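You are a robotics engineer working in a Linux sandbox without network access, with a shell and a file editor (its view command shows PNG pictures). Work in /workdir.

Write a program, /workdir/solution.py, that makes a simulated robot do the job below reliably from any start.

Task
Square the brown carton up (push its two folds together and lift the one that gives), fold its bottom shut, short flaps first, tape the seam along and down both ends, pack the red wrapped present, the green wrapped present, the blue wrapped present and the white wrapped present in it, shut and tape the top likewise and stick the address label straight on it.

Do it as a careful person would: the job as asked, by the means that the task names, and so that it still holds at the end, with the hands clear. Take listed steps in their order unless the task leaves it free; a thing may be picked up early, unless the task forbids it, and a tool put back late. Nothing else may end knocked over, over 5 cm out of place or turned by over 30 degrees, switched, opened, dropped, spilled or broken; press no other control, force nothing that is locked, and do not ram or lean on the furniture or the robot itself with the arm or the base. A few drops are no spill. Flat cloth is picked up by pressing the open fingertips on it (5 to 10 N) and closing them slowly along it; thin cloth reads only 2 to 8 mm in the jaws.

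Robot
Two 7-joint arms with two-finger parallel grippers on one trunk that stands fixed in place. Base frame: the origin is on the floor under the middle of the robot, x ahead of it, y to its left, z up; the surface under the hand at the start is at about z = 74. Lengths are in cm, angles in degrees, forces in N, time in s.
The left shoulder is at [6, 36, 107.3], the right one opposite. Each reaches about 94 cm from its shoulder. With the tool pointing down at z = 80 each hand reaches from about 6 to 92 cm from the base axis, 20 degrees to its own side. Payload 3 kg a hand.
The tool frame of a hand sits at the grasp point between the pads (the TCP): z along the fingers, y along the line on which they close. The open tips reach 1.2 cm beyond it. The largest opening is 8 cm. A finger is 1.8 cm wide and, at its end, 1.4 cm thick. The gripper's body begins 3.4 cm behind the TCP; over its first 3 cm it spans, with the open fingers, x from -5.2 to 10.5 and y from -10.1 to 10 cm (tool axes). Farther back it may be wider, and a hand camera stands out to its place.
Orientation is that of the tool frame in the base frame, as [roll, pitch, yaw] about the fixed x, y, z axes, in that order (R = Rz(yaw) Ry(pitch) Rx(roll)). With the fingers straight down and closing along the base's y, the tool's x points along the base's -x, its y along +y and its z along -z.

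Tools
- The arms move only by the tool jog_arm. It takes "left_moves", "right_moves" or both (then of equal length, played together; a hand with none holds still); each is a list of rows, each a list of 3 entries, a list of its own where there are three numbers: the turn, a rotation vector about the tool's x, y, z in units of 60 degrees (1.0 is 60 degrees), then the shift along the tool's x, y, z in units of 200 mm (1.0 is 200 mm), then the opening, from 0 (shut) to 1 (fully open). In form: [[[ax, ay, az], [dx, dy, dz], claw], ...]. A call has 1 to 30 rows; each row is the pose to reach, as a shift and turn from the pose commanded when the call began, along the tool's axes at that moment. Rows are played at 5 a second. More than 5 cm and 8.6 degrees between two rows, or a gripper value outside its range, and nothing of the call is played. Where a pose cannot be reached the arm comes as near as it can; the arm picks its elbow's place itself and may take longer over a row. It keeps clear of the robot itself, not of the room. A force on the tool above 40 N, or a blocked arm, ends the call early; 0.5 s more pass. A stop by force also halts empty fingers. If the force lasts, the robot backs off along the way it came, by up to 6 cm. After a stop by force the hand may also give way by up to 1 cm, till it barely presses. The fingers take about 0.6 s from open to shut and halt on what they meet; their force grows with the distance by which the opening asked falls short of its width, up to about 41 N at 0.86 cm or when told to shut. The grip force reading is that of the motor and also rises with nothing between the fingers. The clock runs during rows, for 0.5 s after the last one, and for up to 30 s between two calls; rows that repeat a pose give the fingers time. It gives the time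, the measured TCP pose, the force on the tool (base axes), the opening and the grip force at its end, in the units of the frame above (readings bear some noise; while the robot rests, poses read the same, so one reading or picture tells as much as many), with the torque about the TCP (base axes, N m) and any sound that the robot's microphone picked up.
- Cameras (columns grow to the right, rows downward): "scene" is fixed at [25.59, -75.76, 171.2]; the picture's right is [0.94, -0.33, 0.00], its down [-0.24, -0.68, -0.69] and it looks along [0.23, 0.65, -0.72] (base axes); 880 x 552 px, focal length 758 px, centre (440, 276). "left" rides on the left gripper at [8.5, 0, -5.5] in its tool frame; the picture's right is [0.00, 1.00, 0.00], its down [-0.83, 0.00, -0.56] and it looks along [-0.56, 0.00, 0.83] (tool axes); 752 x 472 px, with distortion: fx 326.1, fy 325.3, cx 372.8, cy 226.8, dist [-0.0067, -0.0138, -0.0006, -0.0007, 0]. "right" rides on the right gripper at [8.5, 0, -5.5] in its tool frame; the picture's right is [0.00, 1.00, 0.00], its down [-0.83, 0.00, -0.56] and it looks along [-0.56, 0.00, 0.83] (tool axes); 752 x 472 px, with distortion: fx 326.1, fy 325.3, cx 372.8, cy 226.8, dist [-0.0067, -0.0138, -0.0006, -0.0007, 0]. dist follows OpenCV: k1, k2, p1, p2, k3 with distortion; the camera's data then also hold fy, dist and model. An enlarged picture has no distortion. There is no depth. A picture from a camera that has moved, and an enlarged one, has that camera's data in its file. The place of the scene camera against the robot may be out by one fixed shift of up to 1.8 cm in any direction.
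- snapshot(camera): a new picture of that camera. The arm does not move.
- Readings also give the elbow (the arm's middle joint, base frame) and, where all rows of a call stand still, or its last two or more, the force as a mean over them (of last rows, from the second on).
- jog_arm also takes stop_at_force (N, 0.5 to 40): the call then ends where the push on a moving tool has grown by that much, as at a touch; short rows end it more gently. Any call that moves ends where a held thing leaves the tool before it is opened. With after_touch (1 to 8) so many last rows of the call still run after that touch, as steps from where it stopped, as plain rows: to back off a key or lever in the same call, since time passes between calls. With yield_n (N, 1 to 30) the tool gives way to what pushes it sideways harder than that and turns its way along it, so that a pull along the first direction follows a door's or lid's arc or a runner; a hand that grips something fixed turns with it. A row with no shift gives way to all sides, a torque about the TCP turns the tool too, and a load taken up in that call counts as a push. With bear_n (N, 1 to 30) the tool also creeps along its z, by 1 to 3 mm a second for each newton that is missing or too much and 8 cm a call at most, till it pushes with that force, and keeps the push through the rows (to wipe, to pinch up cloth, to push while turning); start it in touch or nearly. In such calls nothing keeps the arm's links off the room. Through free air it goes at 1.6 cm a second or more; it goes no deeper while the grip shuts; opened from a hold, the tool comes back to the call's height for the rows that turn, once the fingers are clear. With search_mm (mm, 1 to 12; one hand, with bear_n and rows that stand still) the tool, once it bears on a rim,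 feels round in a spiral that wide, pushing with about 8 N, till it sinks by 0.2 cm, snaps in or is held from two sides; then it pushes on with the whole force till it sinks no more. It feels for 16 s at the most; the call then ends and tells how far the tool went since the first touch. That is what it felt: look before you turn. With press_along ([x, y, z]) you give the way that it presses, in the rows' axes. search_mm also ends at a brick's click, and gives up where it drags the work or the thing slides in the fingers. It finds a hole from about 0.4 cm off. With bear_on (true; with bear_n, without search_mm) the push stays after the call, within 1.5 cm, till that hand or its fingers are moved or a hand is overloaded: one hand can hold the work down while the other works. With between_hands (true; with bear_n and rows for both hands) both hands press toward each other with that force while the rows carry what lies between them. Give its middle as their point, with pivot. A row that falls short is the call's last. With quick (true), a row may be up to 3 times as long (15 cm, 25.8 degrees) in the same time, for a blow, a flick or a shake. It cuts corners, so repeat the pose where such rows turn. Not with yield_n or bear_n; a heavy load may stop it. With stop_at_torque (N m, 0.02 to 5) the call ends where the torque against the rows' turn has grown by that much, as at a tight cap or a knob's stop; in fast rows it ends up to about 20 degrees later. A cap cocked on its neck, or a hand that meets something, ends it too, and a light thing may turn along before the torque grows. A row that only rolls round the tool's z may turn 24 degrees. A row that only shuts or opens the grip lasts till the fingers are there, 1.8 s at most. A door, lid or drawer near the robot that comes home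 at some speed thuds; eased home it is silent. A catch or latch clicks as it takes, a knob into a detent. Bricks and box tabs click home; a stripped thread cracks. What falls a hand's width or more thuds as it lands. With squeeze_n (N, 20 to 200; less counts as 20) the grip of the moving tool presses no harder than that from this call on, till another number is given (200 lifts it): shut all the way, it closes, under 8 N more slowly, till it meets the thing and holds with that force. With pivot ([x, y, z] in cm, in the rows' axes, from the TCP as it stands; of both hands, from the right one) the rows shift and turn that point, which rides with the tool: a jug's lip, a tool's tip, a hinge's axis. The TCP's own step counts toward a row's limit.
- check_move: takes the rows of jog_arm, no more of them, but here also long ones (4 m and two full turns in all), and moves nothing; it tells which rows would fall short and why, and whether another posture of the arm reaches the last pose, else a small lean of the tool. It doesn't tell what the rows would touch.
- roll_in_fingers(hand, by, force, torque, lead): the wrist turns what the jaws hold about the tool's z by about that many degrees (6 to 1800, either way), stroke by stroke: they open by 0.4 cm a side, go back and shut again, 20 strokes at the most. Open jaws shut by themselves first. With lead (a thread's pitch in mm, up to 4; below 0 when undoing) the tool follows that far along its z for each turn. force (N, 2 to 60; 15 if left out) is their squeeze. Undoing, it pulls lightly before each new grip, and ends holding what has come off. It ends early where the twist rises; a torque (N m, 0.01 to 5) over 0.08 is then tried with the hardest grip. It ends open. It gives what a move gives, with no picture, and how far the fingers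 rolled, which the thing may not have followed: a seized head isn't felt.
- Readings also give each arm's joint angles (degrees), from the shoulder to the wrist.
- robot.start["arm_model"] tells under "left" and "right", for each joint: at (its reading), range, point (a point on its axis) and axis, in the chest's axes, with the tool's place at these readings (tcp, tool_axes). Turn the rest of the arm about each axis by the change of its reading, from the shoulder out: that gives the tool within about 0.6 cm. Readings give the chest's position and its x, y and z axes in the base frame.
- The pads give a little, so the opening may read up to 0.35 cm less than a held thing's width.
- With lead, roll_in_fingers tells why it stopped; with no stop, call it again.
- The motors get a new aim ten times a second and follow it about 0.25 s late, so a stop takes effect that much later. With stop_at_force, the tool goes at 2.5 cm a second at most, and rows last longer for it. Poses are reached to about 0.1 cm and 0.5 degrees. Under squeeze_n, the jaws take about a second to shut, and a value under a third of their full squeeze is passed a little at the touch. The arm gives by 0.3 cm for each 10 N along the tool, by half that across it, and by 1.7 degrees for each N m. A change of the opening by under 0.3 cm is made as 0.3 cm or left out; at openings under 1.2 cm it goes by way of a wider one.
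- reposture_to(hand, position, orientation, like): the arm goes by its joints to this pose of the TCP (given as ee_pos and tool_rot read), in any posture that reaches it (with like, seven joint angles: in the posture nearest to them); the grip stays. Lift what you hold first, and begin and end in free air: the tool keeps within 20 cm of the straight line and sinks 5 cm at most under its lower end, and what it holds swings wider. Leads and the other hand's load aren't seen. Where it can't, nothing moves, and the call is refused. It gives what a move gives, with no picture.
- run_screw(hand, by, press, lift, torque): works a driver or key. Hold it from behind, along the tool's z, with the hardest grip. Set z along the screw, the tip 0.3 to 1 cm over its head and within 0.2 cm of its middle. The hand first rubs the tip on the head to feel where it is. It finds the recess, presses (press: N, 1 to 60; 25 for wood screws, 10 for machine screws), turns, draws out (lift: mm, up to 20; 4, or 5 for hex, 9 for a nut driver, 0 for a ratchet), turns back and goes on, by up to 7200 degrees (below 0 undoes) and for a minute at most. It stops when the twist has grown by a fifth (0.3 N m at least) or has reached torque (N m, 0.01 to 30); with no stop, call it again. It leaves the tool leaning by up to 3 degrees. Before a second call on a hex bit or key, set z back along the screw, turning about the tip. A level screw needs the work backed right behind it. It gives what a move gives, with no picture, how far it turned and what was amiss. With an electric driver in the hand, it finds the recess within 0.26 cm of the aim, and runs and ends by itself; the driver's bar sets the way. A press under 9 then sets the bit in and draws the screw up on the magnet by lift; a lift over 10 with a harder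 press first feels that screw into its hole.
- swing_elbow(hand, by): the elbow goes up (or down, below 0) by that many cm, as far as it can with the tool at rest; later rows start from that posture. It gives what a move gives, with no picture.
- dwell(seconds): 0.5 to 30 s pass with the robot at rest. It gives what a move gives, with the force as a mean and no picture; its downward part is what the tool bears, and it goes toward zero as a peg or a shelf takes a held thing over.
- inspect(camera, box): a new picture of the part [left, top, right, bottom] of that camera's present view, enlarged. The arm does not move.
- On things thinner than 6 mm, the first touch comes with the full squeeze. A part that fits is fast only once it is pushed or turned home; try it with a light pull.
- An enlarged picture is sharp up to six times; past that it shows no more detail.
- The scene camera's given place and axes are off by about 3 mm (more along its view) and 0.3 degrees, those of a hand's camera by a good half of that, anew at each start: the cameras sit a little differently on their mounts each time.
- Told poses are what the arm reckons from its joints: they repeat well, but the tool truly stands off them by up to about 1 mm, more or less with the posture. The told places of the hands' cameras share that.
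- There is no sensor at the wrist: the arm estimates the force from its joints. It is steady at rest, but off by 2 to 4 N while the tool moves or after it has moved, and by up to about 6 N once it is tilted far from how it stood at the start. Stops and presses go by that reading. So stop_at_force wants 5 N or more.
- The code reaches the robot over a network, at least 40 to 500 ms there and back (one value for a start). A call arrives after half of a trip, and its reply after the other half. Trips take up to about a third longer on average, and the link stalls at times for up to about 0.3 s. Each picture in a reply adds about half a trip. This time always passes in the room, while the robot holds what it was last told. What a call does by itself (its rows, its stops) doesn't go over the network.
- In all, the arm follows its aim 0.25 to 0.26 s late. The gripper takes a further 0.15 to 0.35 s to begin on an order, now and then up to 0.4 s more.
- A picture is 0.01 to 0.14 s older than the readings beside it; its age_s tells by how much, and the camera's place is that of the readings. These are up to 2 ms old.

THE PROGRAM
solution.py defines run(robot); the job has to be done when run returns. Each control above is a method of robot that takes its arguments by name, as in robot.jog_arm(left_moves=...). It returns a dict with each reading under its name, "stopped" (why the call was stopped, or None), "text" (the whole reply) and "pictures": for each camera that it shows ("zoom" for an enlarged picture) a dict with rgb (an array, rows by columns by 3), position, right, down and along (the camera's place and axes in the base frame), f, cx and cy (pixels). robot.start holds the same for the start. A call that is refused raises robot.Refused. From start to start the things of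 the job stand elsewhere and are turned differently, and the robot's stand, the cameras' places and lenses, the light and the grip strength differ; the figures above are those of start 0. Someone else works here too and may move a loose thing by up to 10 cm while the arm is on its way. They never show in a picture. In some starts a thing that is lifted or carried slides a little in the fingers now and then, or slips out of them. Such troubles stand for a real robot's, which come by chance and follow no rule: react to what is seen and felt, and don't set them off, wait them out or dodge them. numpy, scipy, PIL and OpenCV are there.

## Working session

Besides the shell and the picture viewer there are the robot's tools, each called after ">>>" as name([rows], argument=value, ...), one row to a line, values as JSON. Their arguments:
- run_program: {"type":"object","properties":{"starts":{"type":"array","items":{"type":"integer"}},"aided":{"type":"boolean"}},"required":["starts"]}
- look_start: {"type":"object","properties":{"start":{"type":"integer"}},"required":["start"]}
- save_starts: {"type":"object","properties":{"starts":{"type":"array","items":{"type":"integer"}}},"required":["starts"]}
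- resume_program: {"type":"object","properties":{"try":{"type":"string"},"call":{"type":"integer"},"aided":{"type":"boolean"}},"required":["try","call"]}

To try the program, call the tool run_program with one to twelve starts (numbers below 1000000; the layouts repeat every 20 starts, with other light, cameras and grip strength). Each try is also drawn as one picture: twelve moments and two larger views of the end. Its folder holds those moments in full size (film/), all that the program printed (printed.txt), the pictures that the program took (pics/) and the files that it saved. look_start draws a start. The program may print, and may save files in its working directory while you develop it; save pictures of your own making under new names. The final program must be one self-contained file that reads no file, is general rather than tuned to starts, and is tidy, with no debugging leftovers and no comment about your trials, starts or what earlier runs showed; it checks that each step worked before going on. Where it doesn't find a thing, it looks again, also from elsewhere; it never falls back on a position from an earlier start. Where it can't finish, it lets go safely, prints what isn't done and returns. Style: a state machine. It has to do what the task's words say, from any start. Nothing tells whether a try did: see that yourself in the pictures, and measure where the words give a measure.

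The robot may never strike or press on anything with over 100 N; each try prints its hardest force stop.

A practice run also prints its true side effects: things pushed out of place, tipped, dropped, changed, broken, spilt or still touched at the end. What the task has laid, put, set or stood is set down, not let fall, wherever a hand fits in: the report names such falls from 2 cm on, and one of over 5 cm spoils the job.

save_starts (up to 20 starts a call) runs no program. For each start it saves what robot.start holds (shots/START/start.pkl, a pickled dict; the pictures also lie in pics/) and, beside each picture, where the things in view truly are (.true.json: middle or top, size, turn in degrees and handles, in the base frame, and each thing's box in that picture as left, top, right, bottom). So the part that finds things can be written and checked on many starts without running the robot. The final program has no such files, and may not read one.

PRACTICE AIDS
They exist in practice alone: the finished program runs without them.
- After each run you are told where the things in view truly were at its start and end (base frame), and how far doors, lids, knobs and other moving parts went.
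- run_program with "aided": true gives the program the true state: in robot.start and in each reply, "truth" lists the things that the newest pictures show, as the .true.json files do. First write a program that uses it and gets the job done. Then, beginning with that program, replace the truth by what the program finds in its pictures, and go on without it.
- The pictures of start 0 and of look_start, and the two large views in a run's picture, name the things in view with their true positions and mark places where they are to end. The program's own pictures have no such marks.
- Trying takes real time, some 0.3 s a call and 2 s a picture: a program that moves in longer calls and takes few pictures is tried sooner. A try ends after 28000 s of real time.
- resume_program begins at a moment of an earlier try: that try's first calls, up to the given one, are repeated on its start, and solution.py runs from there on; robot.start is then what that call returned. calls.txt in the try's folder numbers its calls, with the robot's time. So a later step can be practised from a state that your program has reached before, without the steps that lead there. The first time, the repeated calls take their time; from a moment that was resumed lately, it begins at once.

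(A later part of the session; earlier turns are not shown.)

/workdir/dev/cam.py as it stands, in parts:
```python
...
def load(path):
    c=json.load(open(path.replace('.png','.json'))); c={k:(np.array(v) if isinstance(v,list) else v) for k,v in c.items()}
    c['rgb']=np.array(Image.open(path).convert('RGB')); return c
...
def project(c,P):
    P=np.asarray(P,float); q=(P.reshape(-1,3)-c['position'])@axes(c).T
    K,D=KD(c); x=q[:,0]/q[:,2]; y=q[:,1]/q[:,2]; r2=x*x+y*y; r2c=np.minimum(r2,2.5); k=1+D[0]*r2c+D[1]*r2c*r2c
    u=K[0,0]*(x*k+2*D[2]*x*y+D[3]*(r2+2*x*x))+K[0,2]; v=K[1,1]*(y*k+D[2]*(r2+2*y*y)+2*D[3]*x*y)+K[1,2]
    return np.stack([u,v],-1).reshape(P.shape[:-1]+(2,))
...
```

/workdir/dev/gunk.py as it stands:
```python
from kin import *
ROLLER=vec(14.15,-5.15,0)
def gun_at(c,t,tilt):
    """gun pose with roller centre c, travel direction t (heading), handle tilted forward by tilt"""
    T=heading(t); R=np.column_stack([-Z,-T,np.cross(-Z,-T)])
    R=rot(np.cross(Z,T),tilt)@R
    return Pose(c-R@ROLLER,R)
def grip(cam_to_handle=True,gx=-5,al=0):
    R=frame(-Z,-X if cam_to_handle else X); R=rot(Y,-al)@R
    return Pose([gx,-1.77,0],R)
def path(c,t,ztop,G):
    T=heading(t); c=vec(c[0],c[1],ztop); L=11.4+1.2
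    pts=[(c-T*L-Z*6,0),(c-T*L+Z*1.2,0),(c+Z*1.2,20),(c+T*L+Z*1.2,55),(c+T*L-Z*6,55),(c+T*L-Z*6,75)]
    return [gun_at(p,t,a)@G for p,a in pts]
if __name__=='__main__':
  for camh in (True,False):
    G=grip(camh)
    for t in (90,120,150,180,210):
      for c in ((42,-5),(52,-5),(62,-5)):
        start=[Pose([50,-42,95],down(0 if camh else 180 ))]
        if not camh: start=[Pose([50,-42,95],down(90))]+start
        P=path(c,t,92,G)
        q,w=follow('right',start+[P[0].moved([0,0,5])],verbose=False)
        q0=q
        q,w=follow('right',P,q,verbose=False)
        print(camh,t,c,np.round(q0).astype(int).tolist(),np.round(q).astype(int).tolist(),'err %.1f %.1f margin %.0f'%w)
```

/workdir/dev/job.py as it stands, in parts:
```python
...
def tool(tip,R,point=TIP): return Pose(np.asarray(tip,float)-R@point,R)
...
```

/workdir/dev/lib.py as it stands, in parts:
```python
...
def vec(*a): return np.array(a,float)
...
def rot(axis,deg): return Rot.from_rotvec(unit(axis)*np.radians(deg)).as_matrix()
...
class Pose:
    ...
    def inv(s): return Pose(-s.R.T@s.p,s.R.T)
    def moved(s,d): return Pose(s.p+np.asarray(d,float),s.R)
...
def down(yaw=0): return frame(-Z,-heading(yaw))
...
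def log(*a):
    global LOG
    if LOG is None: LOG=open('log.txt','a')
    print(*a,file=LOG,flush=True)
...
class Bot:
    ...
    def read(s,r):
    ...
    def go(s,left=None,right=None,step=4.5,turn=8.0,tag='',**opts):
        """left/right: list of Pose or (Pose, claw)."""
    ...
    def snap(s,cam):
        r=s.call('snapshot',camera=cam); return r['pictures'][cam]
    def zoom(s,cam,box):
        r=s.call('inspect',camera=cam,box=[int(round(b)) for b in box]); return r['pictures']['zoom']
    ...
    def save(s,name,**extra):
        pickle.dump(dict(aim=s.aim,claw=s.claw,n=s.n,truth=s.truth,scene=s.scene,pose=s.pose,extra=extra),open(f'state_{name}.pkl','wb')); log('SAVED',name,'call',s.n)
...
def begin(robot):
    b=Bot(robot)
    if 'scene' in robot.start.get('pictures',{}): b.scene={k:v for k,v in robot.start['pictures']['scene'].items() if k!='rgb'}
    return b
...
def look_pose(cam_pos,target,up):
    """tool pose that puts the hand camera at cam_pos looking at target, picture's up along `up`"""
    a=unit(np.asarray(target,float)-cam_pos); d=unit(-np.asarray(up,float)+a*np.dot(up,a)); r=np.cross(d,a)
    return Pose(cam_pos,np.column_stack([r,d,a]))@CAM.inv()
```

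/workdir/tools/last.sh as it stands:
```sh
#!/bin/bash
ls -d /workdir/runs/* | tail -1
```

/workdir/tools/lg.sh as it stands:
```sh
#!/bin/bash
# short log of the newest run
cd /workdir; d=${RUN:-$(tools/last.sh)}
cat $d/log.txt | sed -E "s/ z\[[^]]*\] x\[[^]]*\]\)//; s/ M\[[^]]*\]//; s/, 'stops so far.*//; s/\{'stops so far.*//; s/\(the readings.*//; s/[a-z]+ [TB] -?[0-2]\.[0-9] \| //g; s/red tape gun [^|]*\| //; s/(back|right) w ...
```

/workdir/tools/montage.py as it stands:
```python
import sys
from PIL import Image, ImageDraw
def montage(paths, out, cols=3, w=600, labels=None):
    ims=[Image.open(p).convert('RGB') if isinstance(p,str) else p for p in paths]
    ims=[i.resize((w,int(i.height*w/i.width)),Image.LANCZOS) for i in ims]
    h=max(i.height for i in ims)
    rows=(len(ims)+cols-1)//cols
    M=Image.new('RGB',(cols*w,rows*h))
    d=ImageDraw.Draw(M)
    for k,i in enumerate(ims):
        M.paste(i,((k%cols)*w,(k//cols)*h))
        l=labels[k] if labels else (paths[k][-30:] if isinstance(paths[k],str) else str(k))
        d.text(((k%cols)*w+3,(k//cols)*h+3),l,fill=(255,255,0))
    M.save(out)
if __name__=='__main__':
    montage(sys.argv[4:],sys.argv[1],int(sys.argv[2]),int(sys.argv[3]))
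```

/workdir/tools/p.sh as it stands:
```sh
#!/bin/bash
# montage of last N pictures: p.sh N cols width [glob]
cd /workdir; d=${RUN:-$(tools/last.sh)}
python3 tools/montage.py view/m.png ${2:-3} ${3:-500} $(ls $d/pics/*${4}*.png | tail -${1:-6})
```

View /workdir/view/m.png

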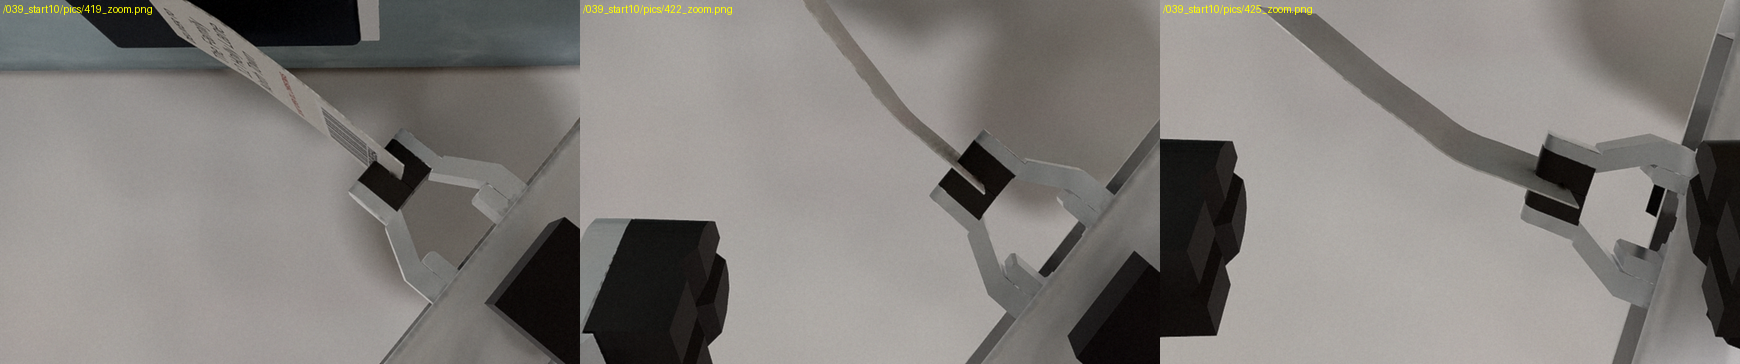

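```bash
cd /workdir && cat > solution.py <<'E'
import sys; sys.path.insert(0,'/workdir/dev')
from job import *
import cam
def run(robot):
    b=begin(robot); e=b.load('/workdir/runs/039_start10/state_x.pkl')
    K=Pose([57.6,-12.05,84.55],rot(Z,12))
    def lay(a,p,c=0,back=0,up=0):
        t=np.radians(a); R=rot(Y,p-90)@down(-90)
        h=vec(5.2-7.6*np.cos(t),3.6,7.6*np.sin(t)+up)
        return (K@tool(h,R,vec(0,0,1.2+2.4+back)),c)
    b.go(right=[look_pose(K@vec(0,-22,9),K@vec(0,3,2),-Z)])
    def see(t):
        p=b.snap('right'); uv=cam.project(p,K@vec(-2,3.6,3)); b.zoom('right',[uv[0]-160,uv[1]-100,uv[0]+160,uv[1]+100]); l=b.truth['address label']; log(t,np.round(K.inv()@vec(*l['centre']),2),l['yaw'],l['tilt'],l['foot_top_z'])
    b.go(left=[lay(57,40,up=8)],step=2.5); b.go(left=lay(57,40,up=1),step=1.5); see('above')
    b.go(left=[lay(57,40)]+[lay(a,52-12*a/57) for a in np.linspace(57,25,6)[1:]],step=0.6); see('25')
    b.go(left=[lay(a,52-12*a/57) for a in np.linspace(25,0,6)[1:]],step=0.6); see('0'); b.save('y',K=K)
    b.go(left=[lay(0,52,1.2)]); see('open')
    b.go(left=[lay(0,52,1.2,1.0)],step=0.3); see('back1')
    b.go(left=[lay(0,52,1.2,3.0)],step=0.3); see('back3')
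    b.go(left=[lay(0,52,1.2,8.0)],step=1); see('back8'); b.save('z',K=K)
E
```

```text
(no output)
```

>>> resume_program(try="039_start10", call=360, aided=true)

```text
start 10: the program ran to its end; ended at 619 s after 23 calls; force stops 0; side effects: none; picture: runs/040_start10/film.png
truly, at the start (base frame, cm): brown carton middle [61.5, -6.0, 74.2], turned -90.0 degrees; wrapped present middle [60.8, 24.4, 76.5], turned -83.0 degrees; brown carton inside top [57.0, -6.0, 81.8], turned -90.0 degrees; wrapped present middle [61.4, 14.4, 76.7], turned -90.0 degrees; wrapped present middle [52.4, 23.8, 76.2], turned -88.0 degrees; wrapped present middle [53.0, 13.8, 76.4], turned -81.0 degrees; address label middle [75.4, 19.5, 81.5], turned -90.0 degrees; brown carton back bottom flap middle [52.6, -21.0, 75.1], turned to 0.0 degrees (shut 90.0, open 0.0); brown carton front bottom flap middle [52.6, -6.0, 74.2], turned to 0.0 degrees (shut 90.0, open 0.0); brown carton right bottom flap middle [53.0, -24.5, 74.4], turned to -0.0 degrees (shut 90.0, open 0.0); brown carton left bottom flap middle [53.0, -2.5, 74.8], turned to 0.0 degrees (shut 90.0, open 0.0); brown carton back wall middle [61.5, -21.0, 75.1], turned to 178.0 degrees (shut 90.0, open 0.0); present board middle [56.9, 19.1, 74.4], turned -86.0 degrees; brown carton right wall middle [61.5, -24.5, 74.4], turned to 2.0 degrees (shut 90.0, open 0.0); brown carton left wall middle [61.5, -2.5, 74.8], turned to 2.0 degrees (shut 90.0, open 0.0); brown carton back top flap middle [70.4, -21.0, 75.1], turned to 0.0 degrees (shut 90.0, open 0.0)
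truly, at the end (base frame, cm): brown carton middle [55.7, -4.6, 79.2], turned 12.0 degrees; address label middle [56.6, -8.6, 84.5], turned -78.0 degrees; brown carton left top flap middle [50.3, -13.4, 83.9], turned to 89.9 degrees (shut 90.0, open 0.0); brown carton front top flap middle [56.5, -8.3, 84.3], turned to 90.3 degrees (shut 90.0, open 0.0); brown carton back top flap middle [58.6, -15.8, 84.3], turned to 90.3 degrees (shut 90.0, open 0.0); brown carton left wall middle [46.6, -14.3, 79.2], turned to 87.7 degrees (shut 90.0, open 0.0); brown carton back wall middle [59.4, -19.5, 79.2], turned to 92.3 degrees (shut 90.0, open 0.0); brown carton right top flap middle [64.8, -10.7, 83.9], turned to 89.9 degrees (shut 90.0, open 0.0); brown carton front bottom flap middle [56.5, -8.3, 74.2], turned to 90.0 degrees (shut 90.0, open 0.0); brown carton back bottom flap middle [58.6, -15.8, 74.2], turned to 90.0 degrees (shut 90.0, open 0.0); brown carton right wall middle [68.5, -9.8, 79.2], turned to 87.7 degrees (shut 90.0, open 0.0); red tape gun middle [63.4, -43.1, 76.9], turned 9.0 degrees; present board middle [56.9, 19.1, 74.4], turned -86.0 degrees; carton leaflet middle [94.5, -8.5, 87.3], turned -90.0 degrees
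truly, parts that move: brown carton back bottom flap turns from 90 (shut) to 0 (open) degrees: 0 at the start, 0 to 90 on the way, 90 at the end; brown carton front bottom flap turns from 90 (shut) to 0 (open) degrees: 0 at the start, 0 to 90 on the way, 90 at the end; brown carton right bottom flap turns from 90 (shut) to 0 (open) degrees: -0 at the start, -0 to -0 on the way, -0 at the end; brown carton left bottom flap turns from 90 (shut) to 0 (open) degrees: 0 at the start, 0 to 0 on the way, 0 at the end; brown carton back wall turns from 90 (shut) to 0 (open) degrees: 178 at the start, 92.3 to 178 on the way, 92.3 at the end; brown carton right wall turns from 90 (shut) to 0 (open) degrees: 2 at the start, 2 to 87.7 on the way, 87.7 at the end; brown carton left wall turns from 90 (shut) to 0 (open) degrees: 2 at the start, 2 to 87.7 on the way, 87.7 at the end; brown carton back top flap turns from 90 (shut) to 0 (open) degrees: 0 at the start, 0 to 90.3 on the way, 90.3 at the end
```

```bash
cd /workdir && tools/lg.sh; tools/p.sh 7 4 440 zoom
```

```text
    r P([60.12,-23.74,94.88] err [0.03,0.0,0.06] 0.2 F[1.8,1.3,-1.9] o6.01 g0.0 q[-34,19,38,121,35,56,-122]
    l P([55.21,-8.89,101.2] err [0.02,-0.01,-0.04] 0.3 F[-2.4,-1.0,-1.1] o0.04 g33.7 q[27,19,25,112,-75,52,22]
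    l P([55.23,-8.83,94.24] err [0.04,0.05,0.0] 0.2 F[-1.9,-0.3,1.0] o0.04 g34.6 q[29,26,22,112,-82,51,30]
above [2.09 3.59 5.45] -78.0 51 [85.8,94.2]
    l P([52.79,-9.37,90.36] err [0.0,0.02,-0.02] 0.2 F[-0.5,1.1,-0.4] o0.04 g34.1 q[29,28,24,112,-78,48,30]
25 [0.56 3.61 2.95] -78.0 31 [84.4,90.5]
    l P([52.36,-9.44,87.5] err [0.02,0.05,0.11] 0.2 F[-1.2,-1.1,1.0] o0.04 g33.7 q[27,32,24,112,-76,46,28]
0 [0.47 3.63 1.45] -78.0 0 [84.4,87.5]
SAVED y call 371
    l P([52.33,-9.47,87.4] err [-0.01,0.02,0.01] 0.2 F[-3.0,-1.2,0.3] o1.25 g0.3 q[27,32,24,112,-76,46,28]
open [0.15 3.6  1.25] -78.0 0 [84.4,87.1]
    l P([51.7,-9.6,88.16] err [-0.03,0.02,-0.01] 0.3 F[0.3,-0.8,-2.0] o1.21 g0.1 q[28,30,24,112,-75,46,28]
back1 [0.05 3.62 1.35] -78.0 15 [84.4,87.4]
    l P([50.53,-9.9,89.79] err [0.0,-0.03,0.04] 0.3 F[-1.6,0.2,0.3] o1.21 g0.1 q[28,28,26,114,-73,47,27]
back3 [-0.26  3.58 -0.05] -78.0 0 [84.4,84.5]
    l P([47.51,-10.49,93.7] err [-0.01,0.02,0.01] 0.2 F[-1.5,1.4,-2.3] o1.21 g0.1 q[28,22,28,117,-67,49,25]
back8 [-0.26  3.58 -0.05] -78.0 0 [84.4,84.5]
SAVED z call 383
```

View /workdir/view/m.png

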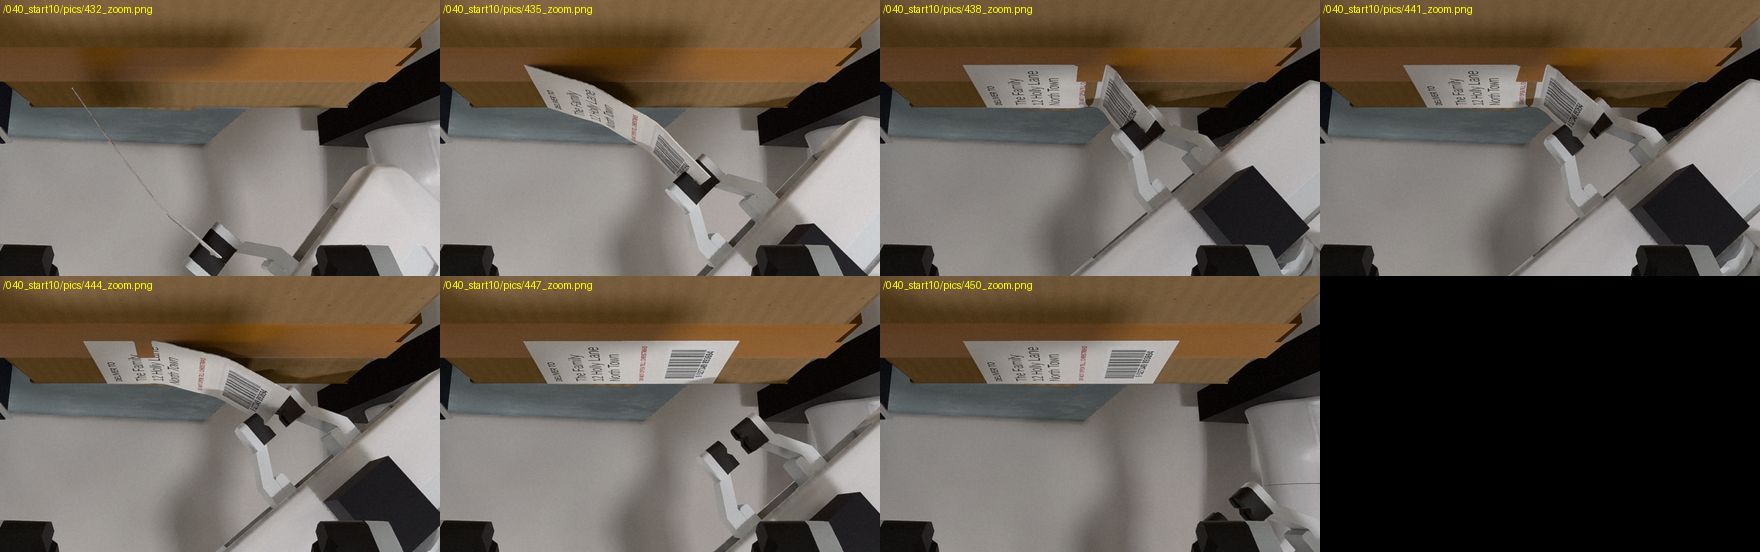

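```bash
cd /workdir
cat > solution.py <<'E'
import sys; sys.path.insert(0,'/workdir/dev')
from job import *
def run(robot):
    b=begin(robot)
    look=lambda c,f: look_pose(vec(*c),vec(c[0]+f,c[1],74),-X)
    b.go(left=[look((50,16,126),7)],right=[look((50,-26,126),7)])
    b.snap('left'); b.snap('right'); T=b.truth
    g=T['red tape gun']; W=Pose(g['centre'],rot(Z,g['yaw'])); G=W@Pose([-5,-1.77,0],down(0))
    c=vec(*T['present board']['centre'])
    b.go(left=[Pose([c[0],c[1],96],down(-30))],right=[G.moved([0,0,18])])
    b.snap('left'); b.snap('right')
    l=T['address label']; L=Pose(l['centre'],rot(Z,l['yaw']+90))
    f=T['brown carton']; C=Pose(f['centre'],rot(Z,f['yaw']))@vec(7.5,0,0)
    b.go(left=[L@Pose([-4,0,17],down(-60))],right=[Pose([C[0],C[1]-17,104],down(90))])
    b.snap('left'); b.snap('right')
E
```

```text
(no output)
```

>>> run_program(starts=[20,21,22,23], aided=true)

```text
start 20: the program ran to its end; ended at 10 s after 9 calls; force stops 0; side effects: none; picture: runs/041_start20/film.png
truly, at the start (base frame, cm): brown carton middle [62.3, -3.4, 74.2], turned -173.0 degrees; wrapped present middle [56.3, 33.1, 76.5], turned -129.0 degrees; brown carton inside top [61.7, 1.0, 81.8], turned -173.0 degrees; wrapped present middle [49.6, 25.7, 76.7], turned -136.0 degrees; wrapped present middle [50.0, 38.7, 76.2], turned -134.0 degrees; wrapped present middle [43.3, 31.3, 76.4], turned -127.0 degrees; address label middle [70.4, 24.5, 81.5], turned -90.0 degrees; brown carton left top flap middle [66.8, -11.3, 74.8], turned to 0.0 degrees (shut 90.0, open 0.0); brown carton front top flap middle [63.4, -12.2, 74.2], turned to 0.0 degrees (shut 90.0, open 0.0); present board middle [49.8, 32.2, 74.4], turned -132.0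 degrees; brown carton left wall middle [65.8, -2.9, 74.8], turned to 2.0 degrees (shut 90.0, open 0.0); brown carton back top flap middle [48.6, -14.1, 75.1], turned to 0.0 degrees (shut 90.0, open 0.0); carton leaflet middle [89.5, -3.5, 87.3], turned -90.0 degrees; red tape gun middle [58.5, -38.0, 76.9], turned 10.0 degrees; brown carton back wall middle [47.4, -5.3, 75.1], turned to 178.0 degrees (shut 90.0, open 0.0); brown carton right top flap middle [45.0, -14.2, 74.4], turned to -0.0 degrees (shut 90.0, open 0.0)
truly, at the end (base frame, cm): brown carton middle [62.3, -3.4, 74.2], turned -173.0 degrees; wrapped present middle [56.3, 33.1, 76.5], turned -129.0 degrees; brown carton inside top [61.7, 1.0, 81.8], turned -173.0 degrees; wrapped present middle [49.6, 25.7, 76.7], turned -136.0 degrees; wrapped present middle [50.0, 38.7, 76.2], turned -134.0 degrees; wrapped present middle [43.3, 31.3, 76.4], turned -127.0 degrees; address label middle [70.4, 24.5, 81.5], turned -90.0 degrees; label feeder middle [73.0, 24.5, 77.7], turned -90.0 degrees; present board middle [49.8, 32.2, 74.4], turned -132.0 degrees; brown carton left bottom flap middle [64.7, 5.5, 74.8], turned to 0.0 degrees (shut 90.0, open 0.0); brown carton back top flap middle [48.6, -14.1, 75.1], turned to 0.0 degrees (shut 90.0, open 0.0); brown carton front bottom flap middle [61.1, 5.4, 74.2], turned to 0.0 degrees (shut 90.0, open 0.0); brown carton right top flap middle [45.0, -14.2, 74.4], turned to -0.0 degrees (shut 90.0, open 0.0); red tape gun middle [58.5, -38.0, 76.9], turned 10.0 degrees; brown carton front top flap middle [63.4, -12.2, 74.2], turned to 0.0 degrees (shut 90.0, open 0.0); brown carton left top flap middle [66.8, -11.3, 74.8], turned to 0.0 degrees (shut 90.0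, open 0.0)
truly, parts that move: brown carton left top flap turns from 90 (shut) to 0 (open) degrees: 0 at the start, 0 to 0 on the way, 0 at the end; brown carton front top flap turns from 90 (shut) to 0 (open) degrees: 0 at the start, 0 to 0 on the way, 0 at the end; brown carton left wall turns from 90 (shut) to 0 (open) degrees: 2 at the start, 2 to 2 on the way, 2 at the end; brown carton back top flap turns from 90 (shut) to 0 (open) degrees: 0 at the start, 0 to 0 on the way, 0 at the end; brown carton back wall turns from 90 (shut) to 0 (open) degrees: 178 at the start, 178 to 178 on the way, 178 at the end; brown carton right top flap turns from 90 (shut) to 0 (open) degrees: -0 at the start, -0 to -0 on the way, -0 at the end; brown carton left bottom flap turns from 90 (shut) to 0 (open) degrees: 0 at the start, 0 to 0 on the way, 0 at the end; brown carton front bottom flap turns from 90 (shut) to 0 (open) degrees: 0 at the start, 0 to 0 on the way, 0 at the end

start 21: the program crashed; ended at 3 s after 3 calls; force stops 0; side effects: none; picture: runs/041_start21/film.png
truly, at the start (base frame, cm): brown carton middle [53.0, -2.3, 74.2], turned -99.0 degrees; wrapped present middle [45.2, 17.6, 76.5], turned 143.0 degrees; brown carton inside top [48.6, -1.6, 81.8], turned -99.0 degrees; wrapped present middle [37.6, 24.0, 76.7], turned 136.0 degrees; wrapped present middle [50.6, 24.0, 76.2], turned 138.0 degrees; wrapped present middle [43.0, 30.5, 76.4], turned 145.0 degrees; address label middle [64.3, 25.5, 81.5], turned -106.0 degrees; brown carton back wall middle [50.6, -17.1, 75.1], turned to 178.0 degrees (shut 90.0, open 0.0); brown carton left wall middle [53.6, 1.2, 74.8], turned to 2.0 degrees (shut 90.0, open 0.0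); brown carton back bottom flap middle [41.9, -15.7, 75.1], turned to 0.0 degrees (shut 90.0, open 0.0); brown carton back top flap middle [59.4, -18.5, 75.1], turned to 0.0 degrees (shut 90.0, open 0.0); brown carton front bottom flap middle [44.3, -0.9, 74.2], turned to 0.0 degrees (shut 90.0, open 0.0); brown carton right wall middle [50.1, -20.6, 74.4], turned to 2.0 degrees (shut 90.0, open 0.0); brown carton front top flap middle [61.8, -3.7, 74.2], turned to 0.0 degrees (shut 90.0, open 0.0); brown carton left bottom flap middle [45.2, 2.5, 74.8], turned to 0.0 degrees (shut 90.0, open 0.0); brown carton left top flap middle [62.0, -0.2, 74.8], turned to 0.0 degrees (shut 90.0, open 0.0)
truly, at the end (base frame, cm): brown carton middle [53.0, -2.3, 74.2], turned -99.0 degrees; wrapped present middle [45.2, 17.6, 76.5], turned 143.0 degrees; brown carton inside top [48.6, -1.6, 81.8], turned -99.0 degrees; wrapped present middle [37.6, 24.0, 76.7], turned 136.0 degrees; wrapped present middle [50.6, 24.0, 76.2], turned 138.0 degrees; wrapped present middle [43.0, 30.5, 76.4], turned 145.0 degrees; address label middle [64.3, 25.5, 81.5], turned -106.0 degrees; label feeder middle [66.8, 24.8, 77.7], turned -106.0 degrees; brown carton back top flap middle [59.4, -18.5, 75.1], turned to 0.0 degrees (shut 90.0, open 0.0); brown carton right top flap middle [58.4, -21.9, 74.4], turned to -0.0 degrees (shut 90.0, open 0.0); brown carton back wall middle [50.6, -17.1, 75.1], turned to 178.0 degrees (shut 90.0, open 0.0); brown carton right wall middle [50.1, -20.6, 74.4], turned to 2.0 degrees (shut 90.0, open 0.0); red tape gun middle [55.8, -45.9, 76.9], turned 26.0 degrees
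truly, parts that move: brown carton back wall turns from 90 (shut) to 0 (open) degrees: 178 at the start, 178 to 178 on the way, 178 at the end; brown carton left wall turns from 90 (shut) to 0 (open) degrees: 2 at the start, 2 to 2 on the way, 2 at the end; brown carton back bottom flap turns from 90 (shut) to 0 (open) degrees: 0 at the start, 0 to 0 on the way, 0 at the end; brown carton back top flap turns from 90 (shut) to 0 (open) degrees: 0 at the start, 0 to 0 on the way, 0 at the end; brown carton front bottom flap turns from 90 (shut) to 0 (open) degrees: 0 at the start, 0 to 0 on the way, 0 at the end; brown carton right wall turns from 90 (shut) to 0 (open) degrees: 2 at the start, 2 to 2 on the way, 2 at the end; brown carton front top flap turns from 90 (shut) to 0 (open) degrees: 0 at the start, 0 to 0 on the way, 0 at the end; brown carton left bottom flap turns from 90 (shut) to 0 (open) degrees: 0 at the start, 0 to 0 on the way, 0 at the end
Traceback (most recent call last):
  File "solution.py", line 9, in run
    c=vec(*T['present board']['centre'])
           ~^^^^^^^^^^^^^^^^^
KeyError: 'present board'

start 22: the program ran to its end; ended at 7 s after 9 calls; force stops 0; side effects: none; picture: runs/041_start22/film.png
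truly, at the start (base frame, cm): brown carton middle [52.7, -1.7, 74.2], turned -85.0 degrees; wrapped present middle [42.3, 19.2, 76.5], turned 93.0 degrees; brown carton inside top [48.3, -2.1, 81.8], turned -85.0 degrees; wrapped present middle [42.3, 29.2, 76.7], turned 86.0 degrees; wrapped present middle [50.7, 19.1, 76.2], turned 88.0 degrees; wrapped present middle [50.7, 29.1, 76.4], turned 95.0 degrees; address label middle [73.4, 28.8, 81.5], turned -113.0 degrees; present board middle [46.5, 24.1, 74.4], turned 90.0 degrees; brown carton back wall middle [54.1, -16.6, 75.1], turned to 178.0 degrees (shut 90.0, open 0.0); brown carton back bottom flap middle [45.2, -17.4, 75.1], turned to 0.0 degrees (shut 90.0, open 0.0); brown carton right wall middle [54.4, -20.2, 74.4], turned to 2.0 degrees (shut 90.0, open 0.0); brown carton right bottom flap middle [45.9, -20.9, 74.4], turned to -0.0 degrees (shut 90.0, open 0.0); brown carton back top flap middle [62.9, -15.9, 75.1], turned to 0.0 degrees (shut 90.0, open 0.0); brown carton front bottom flap middle [43.9, -2.5, 74.2], turned to 0.0 degrees (shut 90.0, open 0.0); brown carton left wall middle [52.4, 1.8, 74.8], turned to 2.0 degrees (shut 90.0, open 0.0); brown carton left bottom flap middle [44.0, 1.0, 74.8], turned to 0.0 degrees (shut 90.0, open 0.0)
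truly, at the end (base frame, cm): brown carton middle [52.7, -1.7, 74.2], turned -85.0 degrees; wrapped present middle [42.3, 19.2, 76.5], turned 93.0 degrees; brown carton inside top [48.3, -2.1, 81.8], turned -85.0 degrees; wrapped present middle [42.3, 29.2, 76.7], turned 86.0 degrees; wrapped present middle [50.7, 19.1, 76.2], turned 88.0 degrees; wrapped present middle [50.7, 29.1, 76.4], turned 95.0 degrees; address label middle [73.4, 28.8, 81.5], turned -113.0 degrees; label feeder middle [75.8, 27.8, 77.7], turned -113.0 degrees; red tape gun middle [60.8, -35.4, 76.9], turned 10.0 degrees; brown carton right wall middle [54.4, -20.2, 74.4], turned to 2.0 degrees (shut 90.0, open 0.0); brown carton back wall middle [54.1, -16.6, 75.1], turned to 178.0 degrees (shut 90.0, open 0.0); brown carton right bottom flap middle [45.9, -20.9, 74.4], turned to -0.0 degrees (shut 90.0, open 0.0); brown carton back bottom flap middle [45.2, -17.4, 75.1], turned to 0.0 degrees (shut 90.0, open 0.0); brown carton right top flap middle [62.8, -19.4, 74.4], turned to -0.0 degrees (shut 90.0, open 0.0); brown carton back top flap middle [62.9, -15.9, 75.1], turned to 0.0 degrees (shut 90.0, open 0.0); present board middle [46.5, 24.1, 74.4], turned 90.0 degrees
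truly, parts that move: brown carton back wall turns from 90 (shut) to 0 (open) degrees: 178 at the start, 178 to 178 on the way, 178 at the end; brown carton back bottom flap turns from 90 (shut) to 0 (open) degrees: 0 at the start, 0 to 0 on the way, 0 at the end; brown carton right wall turns from 90 (shut) to 0 (open) degrees: 2 at the start, 2 to 2 on the way, 2 at the end; brown carton right bottom flap turns from 90 (shut) to 0 (open) degrees: -0 at the start, -0 to -0 on the way, -0 at the end; brown carton back top flap turns from 90 (shut) to 0 (open) degrees: 0 at the start, 0 to 0 on the way, 0 at the end; brown carton front bottom flap turns from 90 (shut) to 0 (open) degrees: 0 at the start, 0 to 0 on the way, 0 at the end; brown carton left wall turns from 90 (shut) to 0 (open) degrees: 2 at the start, 2 to 2 on the way, 2 at the end; brown carton left bottom flap turns from 90 (shut) to 0 (open) degrees: 0 at the start, 0 to 0 on the way, 0 at the end

start 23: the program ran to its end; ended at 10 s after 9 calls; force stops 0; side effects: none; picture: runs/041_start23/film.png
truly, at the start (base frame, cm): brown carton middle [68.6, 6.0, 74.2], turned -87.0 degrees; wrapped present middle [55.0, 27.5, 76.5], turned 93.0 degrees; brown carton inside top [64.2, 5.8, 81.8], turned -87.0 degrees; wrapped present middle [55.1, 37.5, 76.7], turned 86.0 degrees; wrapped present middle [63.4, 27.4, 76.2], turned 88.0 degrees; wrapped present middle [63.5, 37.4, 76.4], turned 95.0 degrees; address label middle [83.7, 26.4, 81.5], turned -79.0 degrees; brown carton back bottom flap middle [60.4, -9.3, 75.1], turned to 0.0 degrees (shut 90.0, open 0.0); brown carton right bottom flap middle [61.0, -12.8, 74.4], turned to -0.0 degrees (shut 90.0, open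 0.0); brown carton front bottom flap middle [59.7, 5.6, 74.2], turned to 0.0 degrees (shut 90.0, open 0.0); brown carton left bottom flap middle [60.0, 9.2, 74.8], turned to 0.0 degrees (shut 90.0, open 0.0); brown carton back wall middle [69.3, -8.9, 75.1], turned to 178.0 degrees (shut 90.0, open 0.0); present board middle [59.2, 32.5, 74.4], turned 90.0 degrees; brown carton left wall middle [68.5, 9.6, 74.8], turned to 2.0 degrees (shut 90.0, open 0.0); brown carton back top flap middle [78.2, -8.5, 75.1], turned to 0.0 degrees (shut 90.0, open 0.0); brown carton front top flap middle [77.5, 6.5, 74.2], turned to 0.0 degrees (shut 90.0, open 0.0)
truly, at the end (base frame, cm): brown carton middle [68.6, 6.0, 74.2], turned -87.0 degrees; wrapped present middle [55.0, 27.5, 76.5], turned 93.0 degrees; brown carton inside top [64.2, 5.8, 81.8], turned -87.0 degrees; wrapped present middle [55.1, 37.5, 76.7], turned 86.0 degrees; wrapped present middle [63.4, 27.4, 76.2], turned 88.0 degrees; wrapped present middle [63.5, 37.4, 76.4], turned 95.0 degrees; address label middle [83.7, 26.4, 81.5], turned -79.0 degrees; label feeder middle [86.2, 26.9, 77.7], turned -79.0 degrees; brown carton left top flap middle [76.9, 10.0, 74.8], turned to 0.0 degrees (shut 90.0, open 0.0); brown carton right wall middle [69.5, -12.5, 74.4], turned to 2.0 degrees (shut 90.0, open 0.0); brown carton back wall middle [69.3, -8.9, 75.1], turned to 178.0 degrees (shut 90.0, open 0.0); red tape gun middle [69.9, -32.0, 76.9], turned -6.0 degrees; brown carton left wall middle [68.5, 9.6, 74.8], turned to 2.0 degrees (shut 90.0, open 0.0); brown carton front top flap middle [77.5, 6.5, 74.2], turned to 0.0 degrees (shut 90.0, open 0.0); brown carton right bottom flap middle [61.0, -12.8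, 74.4], turned to -0.0 degrees (shut 90.0, open 0.0); brown carton back bottom flap middle [60.4, -9.3, 75.1], turned to 0.0 degrees (shut 90.0, open 0.0)
truly, parts that move: brown carton back bottom flap turns from 90 (shut) to 0 (open) degrees: 0 at the start, 0 to 0 on the way, 0 at the end; brown carton right bottom flap turns from 90 (shut) to 0 (open) degrees: -0 at the start, -0 to -0 on the way, -0 at the end; brown carton front bottom flap turns from 90 (shut) to 0 (open) degrees: 0 at the start, 0 to 0 on the way, 0 at the end; brown carton left bottom flap turns from 90 (shut) to 0 (open) degrees: 0 at the start, 0 to 0 on the way, 0 at the end; brown carton back wall turns from 90 (shut) to 0 (open) degrees: 178 at the start, 178 to 178 on the way, 178 at the end; brown carton left wall turns from 90 (shut) to 0 (open) degrees: 2 at the start, 2 to 2 on the way, 2 at the end; brown carton back top flap turns from 90 (shut) to 0 (open) degrees: 0 at the start, 0 to 0 on the way, 0 at the end; brown carton front top flap turns from 90 (shut) to 0 (open) degrees: 0 at the start, 0 to 0 on the way, 0 at the end
```

```bash
cd /workdir; ls -l --time-style=full-iso runs/04[1-4]*/log.txt; ls runs/041_start20/pics; python3 tools/montage.py view/m.png 3 600 $(ls runs/041_start20/pics/*.png | tail -6) $(ls runs/042_start21/pics/*.png | tail -6)
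```

```text
-rw-r--r-- 1 agent agent 1105 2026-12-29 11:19:52.729760842 +0000 runs/041_start20/log.txt
-rw-r--r-- 1 agent agent  377 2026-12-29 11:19:42.146062564 +0000 runs/041_start21/log.txt
-rw-r--r-- 1 agent agent 1108 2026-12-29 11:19:52.402018513 +0000 runs/041_start22/log.txt
-rw-r--r-- 1 agent agent 1109 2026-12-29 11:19:55.654177084 +0000 runs/041_start23/log.txt
000_left.json
000_left.png
000_right.json
000_right.png
000_scene.json
000_scene.png
002_left.json
002_left.png
003_right.json
003_right.png
006_left.json
006_left.png
007_right.json
007_right.png
009_left.json
009_left.png
010_right.json
010_right.pngls: cannot access 'runs/042_start21/pics/*.png': No such file or directory
```

View /workdir/view/m.png

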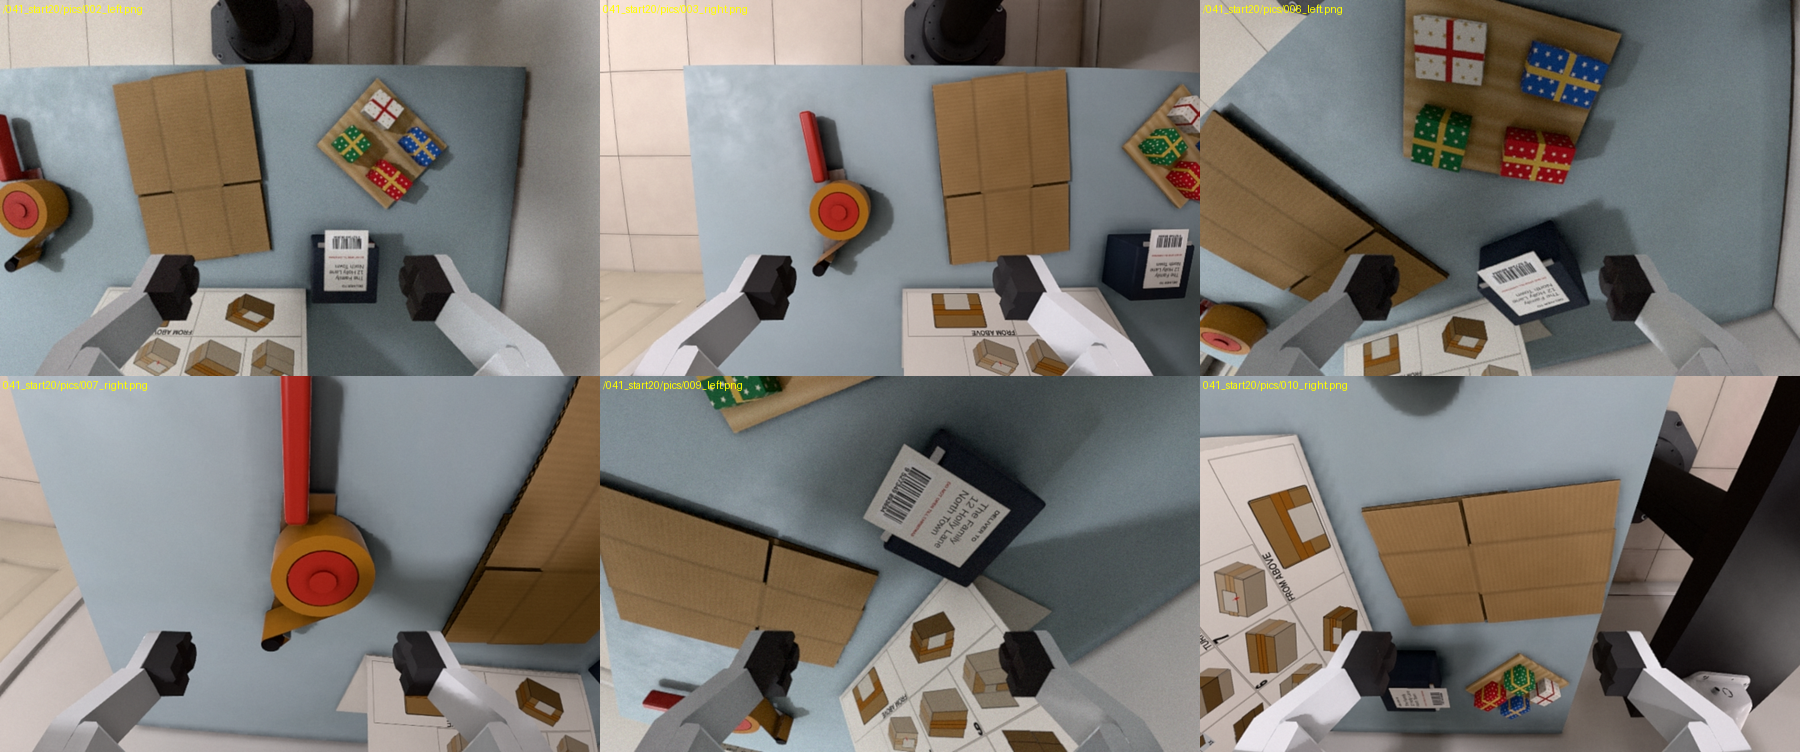

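```bash
cd /workdir
python3 - <<'E'
s=open('/workdir/solution.py').read()
s=s.replace("c=vec(*T['present board']['centre'])","c=np.mean([v['centre'] for k,v in T.items() if 'wrapped' in k],0)")
s=s.replace("b=begin(robot)","b=begin(robot); b.strict=False")
open('/workdir/solution.py','w').write(s)
E
```

```text
(no output)
```

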